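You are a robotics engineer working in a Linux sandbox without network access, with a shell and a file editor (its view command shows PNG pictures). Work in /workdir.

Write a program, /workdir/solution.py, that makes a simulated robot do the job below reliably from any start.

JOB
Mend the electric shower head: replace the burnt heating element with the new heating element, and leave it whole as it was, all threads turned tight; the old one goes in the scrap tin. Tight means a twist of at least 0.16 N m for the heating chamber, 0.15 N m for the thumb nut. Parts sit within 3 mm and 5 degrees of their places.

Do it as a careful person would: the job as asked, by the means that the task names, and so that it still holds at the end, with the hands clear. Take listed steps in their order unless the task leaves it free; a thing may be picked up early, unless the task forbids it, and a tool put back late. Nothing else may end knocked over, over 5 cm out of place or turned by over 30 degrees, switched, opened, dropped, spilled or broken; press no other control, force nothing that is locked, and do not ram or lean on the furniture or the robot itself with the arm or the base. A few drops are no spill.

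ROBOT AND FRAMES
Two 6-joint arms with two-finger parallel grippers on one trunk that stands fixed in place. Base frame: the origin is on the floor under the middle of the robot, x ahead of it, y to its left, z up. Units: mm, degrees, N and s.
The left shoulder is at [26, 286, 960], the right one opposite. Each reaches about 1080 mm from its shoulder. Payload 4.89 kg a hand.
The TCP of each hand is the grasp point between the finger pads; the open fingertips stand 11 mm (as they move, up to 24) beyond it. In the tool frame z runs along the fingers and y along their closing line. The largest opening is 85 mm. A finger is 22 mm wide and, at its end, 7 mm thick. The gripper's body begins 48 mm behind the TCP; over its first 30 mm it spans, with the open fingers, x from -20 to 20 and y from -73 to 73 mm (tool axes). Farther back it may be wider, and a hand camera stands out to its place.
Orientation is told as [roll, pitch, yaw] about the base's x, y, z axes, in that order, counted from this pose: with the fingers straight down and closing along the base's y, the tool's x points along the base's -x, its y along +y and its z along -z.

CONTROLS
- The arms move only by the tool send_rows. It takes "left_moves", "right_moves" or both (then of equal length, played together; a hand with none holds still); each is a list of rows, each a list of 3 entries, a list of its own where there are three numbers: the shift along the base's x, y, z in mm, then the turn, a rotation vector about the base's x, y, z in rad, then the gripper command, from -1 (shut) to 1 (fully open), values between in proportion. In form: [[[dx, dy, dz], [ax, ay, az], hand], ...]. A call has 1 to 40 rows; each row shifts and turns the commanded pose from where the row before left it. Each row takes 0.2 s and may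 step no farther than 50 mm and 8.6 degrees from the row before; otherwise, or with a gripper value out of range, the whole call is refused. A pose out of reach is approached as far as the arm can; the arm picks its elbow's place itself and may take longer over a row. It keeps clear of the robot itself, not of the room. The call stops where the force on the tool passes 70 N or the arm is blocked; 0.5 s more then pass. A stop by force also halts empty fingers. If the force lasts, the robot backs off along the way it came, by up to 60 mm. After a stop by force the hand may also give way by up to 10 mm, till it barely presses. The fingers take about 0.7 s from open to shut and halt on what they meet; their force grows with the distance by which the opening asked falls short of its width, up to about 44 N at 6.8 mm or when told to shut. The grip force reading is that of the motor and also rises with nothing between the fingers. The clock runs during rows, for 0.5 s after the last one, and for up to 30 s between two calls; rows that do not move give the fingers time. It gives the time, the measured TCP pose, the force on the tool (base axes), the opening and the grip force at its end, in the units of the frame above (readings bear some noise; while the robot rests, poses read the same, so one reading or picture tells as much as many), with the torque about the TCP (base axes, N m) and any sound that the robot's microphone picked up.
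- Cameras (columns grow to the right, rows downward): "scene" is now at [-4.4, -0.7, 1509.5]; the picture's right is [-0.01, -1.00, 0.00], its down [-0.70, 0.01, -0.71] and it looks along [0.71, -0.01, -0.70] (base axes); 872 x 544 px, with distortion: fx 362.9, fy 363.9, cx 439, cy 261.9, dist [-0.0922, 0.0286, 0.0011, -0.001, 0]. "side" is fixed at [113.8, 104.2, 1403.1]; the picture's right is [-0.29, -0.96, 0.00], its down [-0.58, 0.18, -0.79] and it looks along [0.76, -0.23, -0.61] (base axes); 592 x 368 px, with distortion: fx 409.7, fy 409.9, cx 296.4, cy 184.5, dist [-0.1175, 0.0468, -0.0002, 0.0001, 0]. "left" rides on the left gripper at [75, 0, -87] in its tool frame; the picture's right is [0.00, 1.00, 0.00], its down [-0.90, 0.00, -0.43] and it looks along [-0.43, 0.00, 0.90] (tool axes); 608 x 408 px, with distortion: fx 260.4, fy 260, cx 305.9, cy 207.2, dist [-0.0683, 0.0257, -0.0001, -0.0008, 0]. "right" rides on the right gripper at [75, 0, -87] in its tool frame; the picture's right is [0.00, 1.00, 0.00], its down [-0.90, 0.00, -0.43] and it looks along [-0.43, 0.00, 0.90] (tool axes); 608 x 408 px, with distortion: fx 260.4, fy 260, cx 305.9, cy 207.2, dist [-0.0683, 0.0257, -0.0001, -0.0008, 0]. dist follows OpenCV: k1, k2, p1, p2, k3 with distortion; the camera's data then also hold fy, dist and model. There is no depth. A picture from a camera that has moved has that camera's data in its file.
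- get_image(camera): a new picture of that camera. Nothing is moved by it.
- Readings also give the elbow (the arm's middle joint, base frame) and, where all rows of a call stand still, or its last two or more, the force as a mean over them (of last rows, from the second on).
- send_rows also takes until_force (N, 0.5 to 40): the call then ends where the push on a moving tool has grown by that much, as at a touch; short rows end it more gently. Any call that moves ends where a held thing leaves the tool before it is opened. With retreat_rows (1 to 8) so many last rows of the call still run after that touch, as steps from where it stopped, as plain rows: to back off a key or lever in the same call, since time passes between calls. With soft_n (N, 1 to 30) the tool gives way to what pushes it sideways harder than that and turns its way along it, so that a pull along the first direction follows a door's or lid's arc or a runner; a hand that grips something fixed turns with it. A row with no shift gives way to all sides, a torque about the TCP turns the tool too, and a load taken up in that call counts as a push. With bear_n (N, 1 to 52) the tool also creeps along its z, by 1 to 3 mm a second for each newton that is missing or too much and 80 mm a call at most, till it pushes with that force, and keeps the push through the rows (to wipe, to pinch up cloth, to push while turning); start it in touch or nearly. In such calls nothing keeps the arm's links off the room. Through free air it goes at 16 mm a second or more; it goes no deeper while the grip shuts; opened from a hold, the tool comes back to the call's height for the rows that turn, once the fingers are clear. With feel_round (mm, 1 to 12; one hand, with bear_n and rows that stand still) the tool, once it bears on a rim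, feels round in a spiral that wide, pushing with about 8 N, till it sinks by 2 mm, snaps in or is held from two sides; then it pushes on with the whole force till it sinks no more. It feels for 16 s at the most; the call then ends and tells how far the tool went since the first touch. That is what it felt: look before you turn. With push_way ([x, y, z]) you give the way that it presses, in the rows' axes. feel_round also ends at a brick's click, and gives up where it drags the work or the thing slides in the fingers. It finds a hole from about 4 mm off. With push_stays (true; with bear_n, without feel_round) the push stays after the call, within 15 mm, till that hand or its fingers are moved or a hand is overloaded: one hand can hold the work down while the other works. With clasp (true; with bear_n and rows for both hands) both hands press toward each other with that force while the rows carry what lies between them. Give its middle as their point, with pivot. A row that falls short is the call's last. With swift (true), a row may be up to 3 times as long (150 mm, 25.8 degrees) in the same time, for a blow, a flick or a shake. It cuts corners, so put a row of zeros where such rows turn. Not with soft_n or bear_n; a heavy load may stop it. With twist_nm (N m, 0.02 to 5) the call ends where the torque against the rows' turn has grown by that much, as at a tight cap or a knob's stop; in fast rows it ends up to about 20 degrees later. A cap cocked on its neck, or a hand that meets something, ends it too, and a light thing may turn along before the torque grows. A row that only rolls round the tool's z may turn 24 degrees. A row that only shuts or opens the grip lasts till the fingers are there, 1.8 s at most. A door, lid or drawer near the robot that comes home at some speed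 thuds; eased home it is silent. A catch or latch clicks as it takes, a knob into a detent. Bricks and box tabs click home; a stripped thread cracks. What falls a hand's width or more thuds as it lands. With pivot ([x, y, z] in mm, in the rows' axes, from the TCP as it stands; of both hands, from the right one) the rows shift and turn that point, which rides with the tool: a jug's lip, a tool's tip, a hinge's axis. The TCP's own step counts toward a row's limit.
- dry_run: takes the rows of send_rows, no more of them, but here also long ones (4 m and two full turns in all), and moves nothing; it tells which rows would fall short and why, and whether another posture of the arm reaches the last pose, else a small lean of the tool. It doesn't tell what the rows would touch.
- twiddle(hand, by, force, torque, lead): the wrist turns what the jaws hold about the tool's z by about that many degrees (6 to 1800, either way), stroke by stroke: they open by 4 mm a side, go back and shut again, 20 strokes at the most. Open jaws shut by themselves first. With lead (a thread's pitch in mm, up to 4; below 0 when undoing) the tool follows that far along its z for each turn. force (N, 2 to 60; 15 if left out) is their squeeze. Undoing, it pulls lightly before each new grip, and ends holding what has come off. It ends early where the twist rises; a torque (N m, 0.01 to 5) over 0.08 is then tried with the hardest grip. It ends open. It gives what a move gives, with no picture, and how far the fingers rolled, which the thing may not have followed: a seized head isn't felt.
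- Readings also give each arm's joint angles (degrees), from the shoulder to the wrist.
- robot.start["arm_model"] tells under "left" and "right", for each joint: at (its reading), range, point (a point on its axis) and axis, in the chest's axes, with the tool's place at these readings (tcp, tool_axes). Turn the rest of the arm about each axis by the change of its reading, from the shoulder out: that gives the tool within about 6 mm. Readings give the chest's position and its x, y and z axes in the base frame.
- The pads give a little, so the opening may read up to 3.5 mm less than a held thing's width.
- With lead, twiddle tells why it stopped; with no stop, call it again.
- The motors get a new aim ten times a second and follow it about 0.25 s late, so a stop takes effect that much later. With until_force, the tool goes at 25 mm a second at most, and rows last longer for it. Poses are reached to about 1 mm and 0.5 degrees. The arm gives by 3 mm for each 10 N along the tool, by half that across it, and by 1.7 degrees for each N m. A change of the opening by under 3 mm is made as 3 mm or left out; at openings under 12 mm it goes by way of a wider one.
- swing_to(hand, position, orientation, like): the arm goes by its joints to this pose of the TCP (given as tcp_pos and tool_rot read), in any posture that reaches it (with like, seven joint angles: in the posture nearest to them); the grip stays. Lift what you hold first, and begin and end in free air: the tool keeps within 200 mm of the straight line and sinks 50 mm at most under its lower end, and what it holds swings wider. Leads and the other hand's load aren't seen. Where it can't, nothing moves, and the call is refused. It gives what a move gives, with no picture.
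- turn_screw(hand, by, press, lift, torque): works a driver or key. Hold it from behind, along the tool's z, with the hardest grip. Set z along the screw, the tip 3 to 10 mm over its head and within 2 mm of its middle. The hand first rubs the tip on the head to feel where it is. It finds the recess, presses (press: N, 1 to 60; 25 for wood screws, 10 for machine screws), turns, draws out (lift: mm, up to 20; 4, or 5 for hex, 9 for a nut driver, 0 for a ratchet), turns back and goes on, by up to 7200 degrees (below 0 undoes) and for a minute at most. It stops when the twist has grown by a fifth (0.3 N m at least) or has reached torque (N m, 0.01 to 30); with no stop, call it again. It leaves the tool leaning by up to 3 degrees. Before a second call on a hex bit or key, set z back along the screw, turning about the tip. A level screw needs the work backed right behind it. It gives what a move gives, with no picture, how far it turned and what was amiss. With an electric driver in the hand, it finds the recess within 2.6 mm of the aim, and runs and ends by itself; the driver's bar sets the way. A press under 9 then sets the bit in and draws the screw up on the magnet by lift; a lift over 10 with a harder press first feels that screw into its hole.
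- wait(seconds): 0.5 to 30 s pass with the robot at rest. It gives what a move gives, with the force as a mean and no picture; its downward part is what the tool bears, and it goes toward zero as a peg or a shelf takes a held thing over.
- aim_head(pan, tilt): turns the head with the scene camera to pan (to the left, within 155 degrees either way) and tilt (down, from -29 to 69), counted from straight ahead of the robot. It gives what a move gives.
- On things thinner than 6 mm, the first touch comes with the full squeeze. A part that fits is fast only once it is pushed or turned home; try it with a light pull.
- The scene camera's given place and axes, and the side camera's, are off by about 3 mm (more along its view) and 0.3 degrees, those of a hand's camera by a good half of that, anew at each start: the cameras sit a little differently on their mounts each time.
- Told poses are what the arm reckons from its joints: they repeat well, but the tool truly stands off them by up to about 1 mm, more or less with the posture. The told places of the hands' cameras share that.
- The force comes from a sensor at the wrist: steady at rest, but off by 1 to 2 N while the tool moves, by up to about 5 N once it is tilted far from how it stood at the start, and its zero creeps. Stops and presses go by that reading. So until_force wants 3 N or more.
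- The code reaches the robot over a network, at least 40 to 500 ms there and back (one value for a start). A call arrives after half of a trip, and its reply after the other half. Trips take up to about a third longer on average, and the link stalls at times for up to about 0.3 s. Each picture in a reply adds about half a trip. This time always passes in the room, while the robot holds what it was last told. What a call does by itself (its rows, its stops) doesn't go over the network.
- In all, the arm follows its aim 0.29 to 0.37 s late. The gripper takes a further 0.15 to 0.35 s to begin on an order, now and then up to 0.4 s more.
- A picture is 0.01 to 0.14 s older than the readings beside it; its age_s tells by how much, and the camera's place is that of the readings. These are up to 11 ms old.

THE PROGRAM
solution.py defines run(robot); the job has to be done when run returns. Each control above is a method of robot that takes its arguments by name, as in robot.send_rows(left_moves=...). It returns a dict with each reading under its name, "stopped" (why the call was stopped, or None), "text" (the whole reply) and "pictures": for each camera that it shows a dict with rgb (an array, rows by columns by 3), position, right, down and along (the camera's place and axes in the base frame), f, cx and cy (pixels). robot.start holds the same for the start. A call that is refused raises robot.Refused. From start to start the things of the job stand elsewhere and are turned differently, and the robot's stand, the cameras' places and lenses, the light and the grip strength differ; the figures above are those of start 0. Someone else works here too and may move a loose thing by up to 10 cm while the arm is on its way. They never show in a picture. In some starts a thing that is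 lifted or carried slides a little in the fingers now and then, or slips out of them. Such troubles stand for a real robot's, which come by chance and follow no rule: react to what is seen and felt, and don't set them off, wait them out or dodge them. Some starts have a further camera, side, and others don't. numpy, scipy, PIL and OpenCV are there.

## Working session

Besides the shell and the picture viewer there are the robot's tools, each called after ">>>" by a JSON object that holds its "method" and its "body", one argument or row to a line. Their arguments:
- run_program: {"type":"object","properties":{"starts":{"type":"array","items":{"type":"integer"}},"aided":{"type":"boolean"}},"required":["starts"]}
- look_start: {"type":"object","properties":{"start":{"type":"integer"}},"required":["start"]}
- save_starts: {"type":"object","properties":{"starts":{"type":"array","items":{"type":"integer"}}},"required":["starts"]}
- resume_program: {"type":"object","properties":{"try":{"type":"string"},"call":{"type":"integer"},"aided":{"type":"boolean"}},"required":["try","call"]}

Start 0 reads:
time: 0.0
left_tcp_pos: [584.5, 147.7, 1069.2]
left_tool_rot: [0.0, 0.1, 0.0]
left_wrist_force: [0.0, 0.0, 0.0]
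left_ft_torque: [0.0, 0.0, 0.0]
left_gripper_width: 85.2
left_finger_force: 0.1
left_joint angles: [14.3, 12.1, 0.0, 87.3, 99.3, 90.0, 14.3]
left_elbow: [145.0, 391.1, 1375.8]
right_tcp_pos: [592.9, -253.7, 1092.9]
right_tool_rot: [0.0, 0.0, 0.0]
right_wrist_force: [0.0, 0.0, 0.0]
right_ft_torque: [0.0, 0.0, 0.0]
right_gripper_width: 85.2
right_finger_force: 0.0
right_joint angles: [3.4, 7.1, 0.0, 89.7, 96.9, 90.0, 3.4]
right_elbow: [111.9, -409.9, 1382.1]
chest position: [-0.1, 0.1, 960.0]
chest axes: [[1.0, 0.0, 0.0], [0.0, 1.0, 0.0], [0.0, 0.0, 1.0]]
head pan, tilt: [-0.5, 44.6]
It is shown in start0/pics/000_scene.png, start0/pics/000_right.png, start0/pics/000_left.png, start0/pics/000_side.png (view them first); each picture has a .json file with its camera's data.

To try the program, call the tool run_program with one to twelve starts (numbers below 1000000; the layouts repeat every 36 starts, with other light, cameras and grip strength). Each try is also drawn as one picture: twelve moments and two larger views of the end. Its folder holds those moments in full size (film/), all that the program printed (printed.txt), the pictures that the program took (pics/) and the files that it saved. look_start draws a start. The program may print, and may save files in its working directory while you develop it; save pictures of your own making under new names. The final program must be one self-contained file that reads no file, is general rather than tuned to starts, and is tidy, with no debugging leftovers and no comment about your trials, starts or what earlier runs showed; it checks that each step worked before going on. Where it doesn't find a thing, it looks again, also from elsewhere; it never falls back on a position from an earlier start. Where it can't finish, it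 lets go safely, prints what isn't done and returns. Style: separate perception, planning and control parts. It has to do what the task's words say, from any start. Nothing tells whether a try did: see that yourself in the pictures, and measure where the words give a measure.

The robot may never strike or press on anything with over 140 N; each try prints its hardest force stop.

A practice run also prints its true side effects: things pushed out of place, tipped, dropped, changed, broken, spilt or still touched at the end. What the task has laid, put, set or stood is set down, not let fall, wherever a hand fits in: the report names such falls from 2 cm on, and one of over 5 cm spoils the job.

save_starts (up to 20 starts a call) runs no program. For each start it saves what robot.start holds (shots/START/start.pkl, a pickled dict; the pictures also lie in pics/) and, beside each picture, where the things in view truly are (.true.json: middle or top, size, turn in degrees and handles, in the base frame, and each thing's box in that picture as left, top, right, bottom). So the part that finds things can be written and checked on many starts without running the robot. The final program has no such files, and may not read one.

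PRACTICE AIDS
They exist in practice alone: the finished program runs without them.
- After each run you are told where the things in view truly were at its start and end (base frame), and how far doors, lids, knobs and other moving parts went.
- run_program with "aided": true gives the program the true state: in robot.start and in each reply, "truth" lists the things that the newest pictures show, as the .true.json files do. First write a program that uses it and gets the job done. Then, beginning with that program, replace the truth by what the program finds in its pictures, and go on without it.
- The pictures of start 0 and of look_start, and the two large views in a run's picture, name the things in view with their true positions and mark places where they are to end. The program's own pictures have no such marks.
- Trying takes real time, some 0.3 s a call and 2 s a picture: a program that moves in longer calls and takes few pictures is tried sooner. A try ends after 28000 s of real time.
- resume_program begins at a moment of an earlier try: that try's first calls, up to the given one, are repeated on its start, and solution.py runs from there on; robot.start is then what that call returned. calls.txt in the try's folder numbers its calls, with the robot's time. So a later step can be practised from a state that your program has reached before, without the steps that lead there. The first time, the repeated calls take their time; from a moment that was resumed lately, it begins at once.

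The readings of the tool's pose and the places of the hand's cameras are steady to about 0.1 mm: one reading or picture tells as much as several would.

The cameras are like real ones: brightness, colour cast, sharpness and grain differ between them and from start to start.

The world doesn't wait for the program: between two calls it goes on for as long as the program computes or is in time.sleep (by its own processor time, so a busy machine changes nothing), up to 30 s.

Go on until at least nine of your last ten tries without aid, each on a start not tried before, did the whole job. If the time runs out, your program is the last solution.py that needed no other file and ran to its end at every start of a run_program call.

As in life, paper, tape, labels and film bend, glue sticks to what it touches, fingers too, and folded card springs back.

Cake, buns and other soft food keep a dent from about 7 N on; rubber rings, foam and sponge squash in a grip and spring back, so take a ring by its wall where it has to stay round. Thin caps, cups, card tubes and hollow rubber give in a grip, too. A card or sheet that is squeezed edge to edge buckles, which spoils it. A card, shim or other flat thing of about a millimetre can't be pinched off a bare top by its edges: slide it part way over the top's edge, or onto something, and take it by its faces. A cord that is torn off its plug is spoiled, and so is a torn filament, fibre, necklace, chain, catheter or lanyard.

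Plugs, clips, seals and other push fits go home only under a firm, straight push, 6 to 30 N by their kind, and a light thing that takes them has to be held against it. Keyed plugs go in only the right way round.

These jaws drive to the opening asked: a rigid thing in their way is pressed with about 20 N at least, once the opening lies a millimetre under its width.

```bash
cd /workdir; ls -laR . | head -50; cat start0/pics/*.json; nproc; free -g; python3 -V
```

```text
.:
total 16
drwxr-xr-x  4 agent agent 4096 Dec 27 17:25 .
drwxr-xr-x 22 root  root  4096 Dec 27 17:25 ..
drwxr-xr-x  2 agent agent 4096 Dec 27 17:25 pics
drwxr-xr-x  3 agent agent 4096 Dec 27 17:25 start0

./pics:
total 8
drwxr-xr-x 2 agent agent 4096 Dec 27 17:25 .
drwxr-xr-x 4 agent agent 4096 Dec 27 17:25 ..

./start0:
total 12
drwxr-xr-x 3 agent agent 4096 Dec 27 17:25 .
drwxr-xr-x 4 agent agent 4096 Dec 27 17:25 ..
drwxr-xr-x 2 agent agent 4096 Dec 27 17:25 pics

./start0/pics:
total 1936
drwxr-xr-x 2 agent agent   4096 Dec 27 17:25 .
drwxr-xr-x 3 agent agent   4096 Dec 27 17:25 ..
-rw-r--r-- 1 agent agent    273 Jan  1  1970 000_left.json
-rw-r--r-- 1 agent agent 414301 Jan  1  1970 000_left.png
-rw-r--r-- 1 agent agent    271 Jan  1  1970 000_right.json
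-rw-r--r-- 1 agent agent 375244 Jan  1  1970 000_right.png
-rw-r--r-- 1 agent agent    269 Jan  1  1970 000_scene.json
-rw-r--r-- 1 agent agent 750627 Jan  1  1970 000_scene.png
-rw-r--r-- 1 agent agent    276 Jan  1  1970 000_side.json
-rw-r--r-- 1 agent agent 409229 Jan  1  1970 000_side.png
{"position": [509.2, 147.9, 1157.2], "right": [0.0012, 1.0, -0.0005], "down": [0.9028, -0.001, 0.4301], "along": [0.4301, -0.001, -0.9028], "f": 260.4, "cx": 305.9, "cy": 207.2, "fy": 260.0, "dist": [-0.0683, 0.0257, -0.0001, -0.0008, 0], "model": "radial", "age_s": 0.035}{"position": [517.4, -253.6, 1180.4], "right": [0.0, 1.0, 0.0002], "down": [0.9022, -0.0002, 0.4315], "along": [0.4315, 0.0002, -0.9022], "f": 260.4, "cx": 305.9, "cy": 207.2, "fy": 260.0, "dist": [-0.0683, 0.0257, -0.0001, -0.0008, 0], "model": "radial", "age_s": 0.036}{"position": [-4.4, -0.7, 1509.5], "right": [-0.008, -1.0, 0.0], "down": [-0.7027, 0.0056, -0.7114], "along": [0.7114, -0.0057, -0.7027], "f": 362.9, "cx": 439.0, "cy": 261.9, "fy": 363.9, "dist": [-0.0922, 0.0286, 0.0011, -0.001, 0], "model": "radial", "age_s": 0.029}{"position": [113.8, 104.2, 1403.1], "right": [-0.2908, -0.9568, 0.0], "down": [-0.5805, 0.1764, -0.7949], "along": [0.7606, -0.2311, -0.6067], "f": 409.7, "cx": 296.4, "cy": 184.5, "fy": 409.9, "dist": [-0.1175, 0.0468, -0.0002, 0.0001, 0], "model": "radial", "age_s": 0.031}2
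               total        used        free      shared  buff/cache   available
Mem:               3           0           3           0           0           3
Swap:              0           0           0
Python 3.13.15
```

View /workdir/start0/pics/000_scene.png

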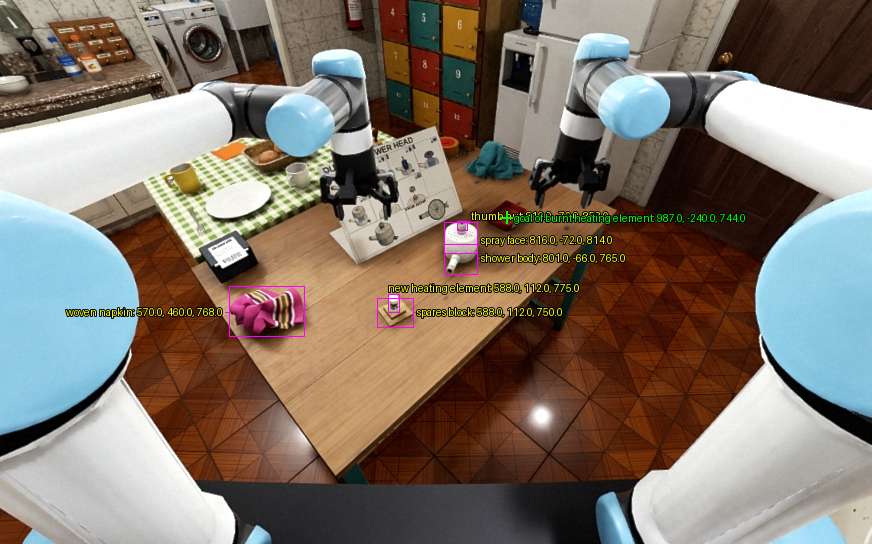

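View /workdir/start0/pics/000_right.png

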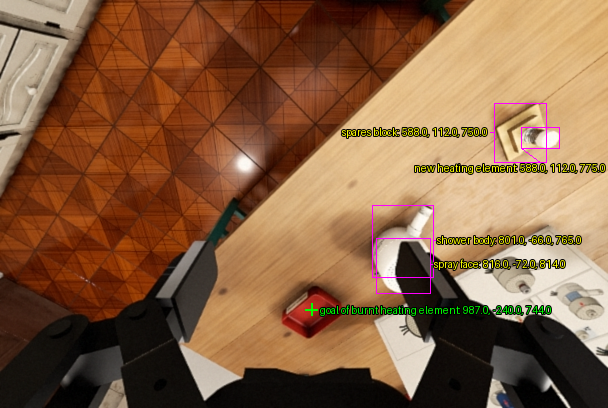

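View /workdir/start0/pics/000_left.png

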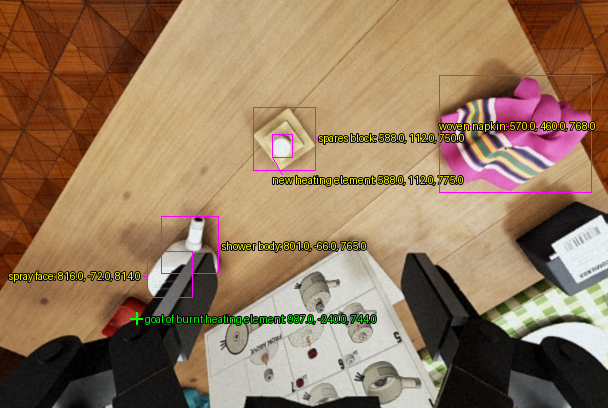

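View /workdir/start0/pics/000_side.png

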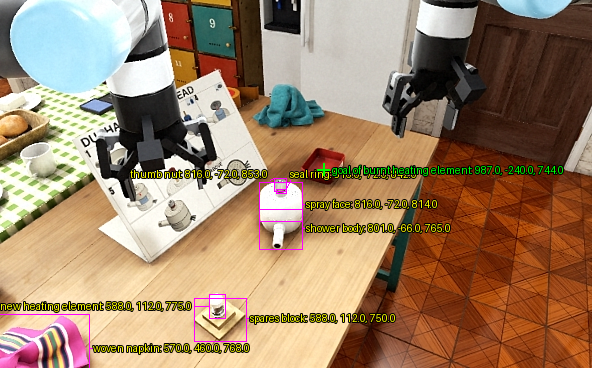

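>>> {"method": "save_starts", "body": {
  "starts": [0,1,2,3,4,5,6,7,8,9,10,11,12,13,14,15,16,17,18,19]
}}

```text
shots/0: start.pkl, pics/000_scene.true.json, pics/000_right.true.json, pics/000_left.true.json, pics/000_side.true.json
shots/1: start.pkl, pics/000_scene.true.json, pics/000_right.true.json, pics/000_left.true.json, pics/000_side.true.json
shots/2: start.pkl, pics/000_scene.true.json, pics/000_right.true.json, pics/000_left.true.json, pics/000_side.true.json
shots/3: start.pkl, pics/000_scene.true.json, pics/000_right.true.json, pics/000_left.true.json, pics/000_side.true.json
shots/4: start.pkl, pics/000_scene.true.json, pics/000_right.true.json, pics/000_left.true.json, pics/000_side.true.json
shots/5: start.pkl, pics/000_scene.true.json, pics/000_right.true.json, pics/000_left.true.json, pics/000_side.true.json
shots/6: start.pkl, pics/000_scene.true.json, pics/000_right.true.json, pics/000_left.true.json, pics/000_side.true.json
shots/7: start.pkl, pics/000_scene.true.json, pics/000_right.true.json, pics/000_left.true.json, pics/000_side.true.json
shots/8: start.pkl, pics/000_scene.true.json, pics/000_right.true.json, pics/000_left.true.json, pics/000_side.true.json
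shots/9: start.pkl, pics/000_scene.true.json, pics/000_right.true.json, pics/000_left.true.json, pics/000_side.true.json
shots/10: start.pkl, pics/000_scene.true.json, pics/000_right.true.json, pics/000_left.true.json, pics/000_side.true.json
shots/11: start.pkl, pics/000_scene.true.json, pics/000_right.true.json, pics/000_left.true.json, pics/000_side.true.json
shots/12: start.pkl, pics/000_scene.true.json, pics/000_right.true.json, pics/000_left.true.json, pics/000_side.true.json
shots/13: start.pkl, pics/000_scene.true.json, pics/000_right.true.json, pics/000_left.true.json, pics/000_side.true.json
shots/14: start.pkl, pics/000_scene.true.json, pics/000_right.true.json, pics/000_left.true.json, pics/000_side.true.json
shots/15: start.pkl, pics/000_scene.true.json, pics/000_right.true.json, pics/000_left.true.json, pics/000_side.true.json
shots/16: start.pkl, pics/000_scene.true.json, pics/000_right.true.json, pics/000_left.true.json, pics/000_side.true.json
shots/17: start.pkl, pics/000_scene.true.json, pics/000_right.true.json, pics/000_left.true.json, pics/000_side.true.json
shots/18: start.pkl, pics/000_scene.true.json, pics/000_right.true.json, pics/000_left.true.json, pics/000_side.true.json
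shots/19: start.pkl, pics/000_scene.true.json, pics/000_right.true.json, pics/000_left.true.json, pics/000_side.true.json
```

>>> {"method": "save_starts", "body": {
  "starts": [20,21,22,23,24,25,26,27,28,29,30,31,32,33,34,35]
}}

```text
shots/20: start.pkl, pics/000_scene.true.json, pics/000_right.true.json, pics/000_left.true.json, pics/000_side.true.json
shots/21: start.pkl, pics/000_scene.true.json, pics/000_right.true.json, pics/000_left.true.json, pics/000_side.true.json
shots/22: start.pkl, pics/000_scene.true.json, pics/000_right.true.json, pics/000_left.true.json, pics/000_side.true.json
shots/23: start.pkl, pics/000_scene.true.json, pics/000_right.true.json, pics/000_left.true.json, pics/000_side.true.json
shots/24: start.pkl, pics/000_scene.true.json, pics/000_right.true.json, pics/000_left.true.json, pics/000_side.true.json
shots/25: start.pkl, pics/000_scene.true.json, pics/000_right.true.json, pics/000_left.true.json, pics/000_side.true.json
shots/26: start.pkl, pics/000_scene.true.json, pics/000_right.true.json, pics/000_left.true.json, pics/000_side.true.json
shots/27: start.pkl, pics/000_scene.true.json, pics/000_right.true.json, pics/000_left.true.json, pics/000_side.true.json
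shots/28: start.pkl, pics/000_scene.true.json, pics/000_right.true.json, pics/000_left.true.json, pics/000_side.true.json
shots/29: start.pkl, pics/000_scene.true.json, pics/000_right.true.json, pics/000_left.true.json, pics/000_side.true.json
shots/30: start.pkl, pics/000_scene.true.json, pics/000_right.true.json, pics/000_left.true.json, pics/000_side.true.json
shots/31: start.pkl, pics/000_scene.true.json, pics/000_right.true.json, pics/000_left.true.json, pics/000_side.true.json
shots/32: start.pkl, pics/000_scene.true.json, pics/000_right.true.json, pics/000_left.true.json, pics/000_side.true.json
shots/33: start.pkl, pics/000_scene.true.json, pics/000_right.true.json, pics/000_left.true.json, pics/000_side.true.json
shots/34: start.pkl, pics/000_scene.true.json, pics/000_right.true.json, pics/000_left.true.json, pics/000_side.true.json
shots/35: start.pkl, pics/000_scene.true.json, pics/000_right.true.json, pics/000_left.true.json, pics/000_side.true.json
```

```bash
cd /workdir; ls shots/0 shots/0/pics; cat shots/0/pics/000_scene.true.json; echo; cat shots/0/pics/000_side.true.json; echo; python3 -c "
import pickle
d=pickle.load(open('shots/0/start.pkl','rb'))
for k,v in d.items():
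    if k=='pictures':
        for c,p in v.items(): print(c,{a:(b if a!='rgb' else b.shape) for a,b in p.items()})
    else: print(k,':',v)
"; pip list 2>/dev/null
```

```text
shots/0:
pics
start.pkl

shots/0/pics:
000_left.json
000_left.png
000_left.true.json
000_right.json
000_right.png
000_right.true.json
000_scene.json
000_scene.png
000_scene.true.json
000_side.json
000_side.png
000_side.true.json
{"time_s": 0.0, "things": [{"name": "shower body", "centre": [801.0, -66.0, 765.0], "size": [180.0, 98.0, 50.0], "yaw": -20.0, "tilt": 0, "foot_top_z": [740.0, 790.0], "box": [444, 244, 477, 274]}, {"name": "spray face", "centre": [816.0, -72.0, 814.0], "size": [100.0, 98.0, 48.0], "yaw": -20.0, "tilt": 0, "foot_top_z": [790.0, 838.0], "box": [444, 222, 477, 253]}, {"name": "seal ring", "centre": [816.0, -72.0, 842.0], "size": [23.0, 22.0, 8.0], "yaw": -20.0, "tilt": 0, "foot_top_z": [838.0, 846.0]}, {"name": "new heating element", "centre": [588.0, 112.0, 775.0], "size": [25.0, 25.0, 53.0], "yaw": -54.0, "tilt": 0, "foot_top_z": [749.0, 802.0], "box": [388, 294, 399, 312]}, {"name": "thumb nut", "centre": [816.0, -72.0, 853.0], "size": [26.0, 25.0, 14.0], "yaw": -20.0, "tilt": 0, "foot_top_z": [846.0, 860.0], "box": [457, 221, 467, 230]}, {"name": "scrap tin", "top": [987.0, -240.0, 744.0], "size": [114.0, 84.0], "yaw": -42.0}, {"name": "spares block", "centre": [588.0, 112.0, 750.0], "size": [70.0, 70.0, 20.0], "yaw": -54.0, "tilt": 0, "foot_top_z": [740.0, 760.0], "box": [377, 298, 413, 327]}, {"name": "woven napkin", "centre": [570.0, 460.0, 768.0], "corners": [[495.0, 437.0, 777.0], [628.0, 372.0, 768.0], [674.0, 506.0, 740.0], [558.0, 534.0, 784.0]], "top_z": 820.0, "own_corners": [[625.0, 475.0, 765.0], [527.0, 453.0, 740.0], [583.0, 377.0, 740.0], [668.0, 491.0, 740.0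]], "lies_open": 0.23, "box": [229, 286, 304, 336]}]}
{"time_s": 0.0, "things": [{"name": "shower body", "centre": [801.0, -66.0, 765.0], "size": [180.0, 98.0, 50.0], "yaw": -20.0, "tilt": 0, "foot_top_z": [740.0, 790.0], "box": [259, 209, 302, 249]}, {"name": "spray face", "centre": [816.0, -72.0, 814.0], "size": [100.0, 98.0, 48.0], "yaw": -20.0, "tilt": 0, "foot_top_z": [790.0, 838.0], "box": [259, 182, 302, 221]}, {"name": "seal ring", "centre": [816.0, -72.0, 842.0], "size": [23.0, 22.0, 8.0], "yaw": -20.0, "tilt": 0, "foot_top_z": [838.0, 846.0], "box": [276, 189, 286, 193]}, {"name": "new heating element", "centre": [588.0, 112.0, 775.0], "size": [25.0, 25.0, 53.0], "yaw": -54.0, "tilt": 0, "foot_top_z": [749.0, 802.0], "box": [209, 294, 225, 318]}, {"name": "thumb nut", "centre": [816.0, -72.0, 853.0], "size": [26.0, 25.0, 14.0], "yaw": -20.0, "tilt": 0, "foot_top_z": [846.0, 860.0], "box": [274, 178, 286, 191]}, {"name": "scrap tin", "top": [987.0, -240.0, 744.0], "size": [114.0, 84.0], "yaw": -42.0}, {"name": "spares block", "centre": [588.0, 112.0, 750.0], "size": [70.0, 70.0, 20.0], "yaw": -54.0, "tilt": 0, "foot_top_z": [740.0, 760.0], "box": [194, 298, 246, 341]}, {"name": "woven napkin", "centre": [570.0, 460.0, 768.0], "corners": [[495.0, 437.0, 777.0], [628.0, 372.0, 768.0], [674.0, 506.0, 740.0], [558.0, 534.0, 784.0]], "top_z": 820.0, "own_corners": [[625.0, 475.0, 765.0], [527.0, 453.0, 740.0], [583.0, 377.0, 740.0], [668.0, 491.0, 740.0]], "lies_open": 0.23, "box": [-2, 314, 89, 375]}]}
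stopped : None
text : time: 0.0
left_tcp_pos: [584.5, 147.7, 1069.2]
left_tool_rot: [0.0, 0.1, 0.0]
left_wrist_force: [0.0, 0.0, 0.0]
left_ft_torque: [0.0, 0.0, 0.0]
left_gripper_width: 85.2
left_finger_force: 0.1
left_joint angles: [14.3, 12.1, 0.0, 87.3, 99.3, 90.0, 14.3]
left_elbow: [145.0, 391.1, 1375.8]
right_tcp_pos: [592.9, -253.7, 1092.9]
right_tool_rot: [0.0, 0.0, 0.0]
right_wrist_force: [0.0, 0.0, 0.0]
right_ft_torque: [0.0, 0.0, 0.0]
right_gripper_width: 85.2
right_finger_force: 0.0
right_joint angles: [3.4, 7.1, 0.0, 89.7, 96.9, 90.0, 3.4]
right_elbow: [111.9, -409.9, 1382.1]
chest position: [-0.1, 0.1, 960.0]
chest axes: [[1.0, 0.0, 0.0], [0.0, 1.0, 0.0], [0.0, 0.0, 1.0]]
head pan, tilt: [-0.5, 44.6]
time : 0.0
left_tcp_pos : [584.5, 147.7, 1069.2]
left_tool_rot : [0.0, 0.1, 0.0]
left_wrist_force : [0.0, 0.0, 0.0]
left_ft_torque : [0.0, 0.0, 0.0]
left_gripper_width : 85.2
left_finger_force : 0.1
left_joint angles : [14.3, 12.1, 0.0, 87.3, 99.3, 90.0, 14.3]
left_elbow : [145.0, 391.1, 1375.8]
right_tcp_pos : [592.9, -253.7, 1092.9]
right_tool_rot : [0.0, 0.0, 0.0]
right_wrist_force : [0.0, 0.0, 0.0]
right_ft_torque : [0.0, 0.0, 0.0]
right_gripper_width : 85.2
right_finger_force : 0.0
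right_joint angles : [3.4, 7.1, 0.0, 89.7, 96.9, 90.0, 3.4]
right_elbow : [111.9, -409.9, 1382.1]
chest position : [-0.1, 0.1, 960.0]
chest axes : [[1.0, 0.0, 0.0], [0.0, 1.0, 0.0], [0.0, 0.0, 1.0]]
head pan, tilt : [-0.5, 44.6]
scene {'position': array([-4.4000e+00, -7.0000e-01,  1.5095e+03]), 'right': array([-0.008, -1.   ,  0.   ]), 'down': array([-0.7027,  0.0056, -0.7114]), 'along': array([ 0.7114, -0.0057, -0.7027]), 'f': 362.9, 'cx': 439.0, 'cy': 261.9, 'fy': 363.9, 'dist': array([-0.0922,  0.0286,  0.0011, -0.001 ,  0.    ]), 'model': 'radial', 'age_s': 0.029, 'rgb': (544, 872, 3)}
right {'position': array([ 517.4, -253.6, 1180.4]), 'right': array([0.e+00, 1.e+00, 2.e-04]), 'down': array([ 9.022e-01, -2.000e-04,  4.315e-01]), 'along': array([ 4.315e-01,  2.000e-04, -9.022e-01]), 'f': 260.4, 'cx': 305.9, 'cy': 207.2, 'fy': 260.0, 'dist': array([-0.0683,  0.0257, -0.0001, -0.0008,  0.    ]), 'model': 'radial', 'age_s': 0.036, 'rgb': (408, 608, 3)}
left {'position': array([ 509.2,  147.9, 1157.2]), 'right': array([ 1.2e-03,  1.0e+00, -5.0e-04]), 'down': array([ 0.9028, -0.001 ,  0.4301]), 'along': array([ 0.4301, -0.001 , -0.9028]), 'f': 260.4, 'cx': 305.9, 'cy': 207.2, 'fy': 260.0, 'dist': array([-0.0683,  0.0257, -0.0001, -0.0008,  0.    ]), 'model': 'radial', 'age_s': 0.035, 'rgb': (408, 608, 3)}
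side {'position': array([ 113.8,  104.2, 1403.1]), 'right': array([-0.2908, -0.9568,  0.    ]), 'down': array([-0.5805,  0.1764, -0.7949]), 'along': array([ 0.7606, -0.2311, -0.6067]), 'f': 409.7, 'cx': 296.4, 'cy': 184.5, 'fy': 409.9, 'dist': array([-1.175e-01,  4.680e-02, -2.000e-04,  1.000e-04,  0.000e+00]), 'model': 'radial', 'age_s': 0.031, 'rgb': (368, 592, 3)}
arm_model : {'left': {'at': [14.32, 12.12, 0.0, 87.28, 99.3, 89.95, 14.28], 'range': [[-170.0, 170.0], [-95.0, 112.0], [0.0, 0.0], [2.0, 164.0], [-66.0, 273.0], [-170.0, 170.0], [-175.0, 175.0]], 'point': [[60.0, 420.0, 0.0], [25.9, 286.3, 0.0], [25.9, 286.3, 0.0], [144.8, 391.1, 415.5], [519.5, 295.5, 351.5], [488.1, 172.4, 351.5], [584.8, 147.7, 251.3]], 'axis': [[0.0, 0.0, -1.0], [0.2473, 0.9689, 0.0], [0.0, 0.0, 0.0], [0.2473, 0.9689, 0.0], [-0.2473, -0.9689, 0.0], [0.9689, -0.2473, -0.0018], [0.0019, 0.0004, 1.0]], 'slides': [False, False, False, False, False, False, False], 'tcp': [584.5, 147.6, 109.3], 'tool_axes': [[-1.0, 0.0007, 0.0019], [0.0007, 1.0, -0.0004], [-0.0019, -0.0004, -1.0]]}, 'right': {'at': [3.44, 7.13, 0.0, 89.74, 96.86, 89.99, 3.43], 'range': [[-170.0, 170.0], [-95.0, 112.0], [0.0, 0.0], [2.0, 164.0], [-66.0, 273.0], [-170.0, 170.0], [-175.0, 175.0]], 'point': [[60.0, -420.0, 0.0], [51.7, -282.3, 0.0], [51.7, -282.3, 0.0], [112.2, -409.8, 421.7], [500.7, -386.5, 374.8], [493.1, -259.7, 374.8], [592.9, -253.7, 274.8]], 'axis': [[0.0, 0.0, 1.0], [-0.0601, 0.9982, 0.0], [0.0, 0.0, 0.0], [-0.0601, 0.9982, 0.0], [0.0601, -0.9982, 0.0], [-0.9982, -0.0601, 0.0001], [-0.0002, 0.0001, -1.0]], 'slides': [False, False, False, False, False, False, False], 'tcp': [592.9, -253.7, 132.8], 'tool_axes': [[-1.0, -0.0002, 0.0002], [-0.0002, 1.0, 0.0001], [-0.0002, 0.0001, -1.0]]}}
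```

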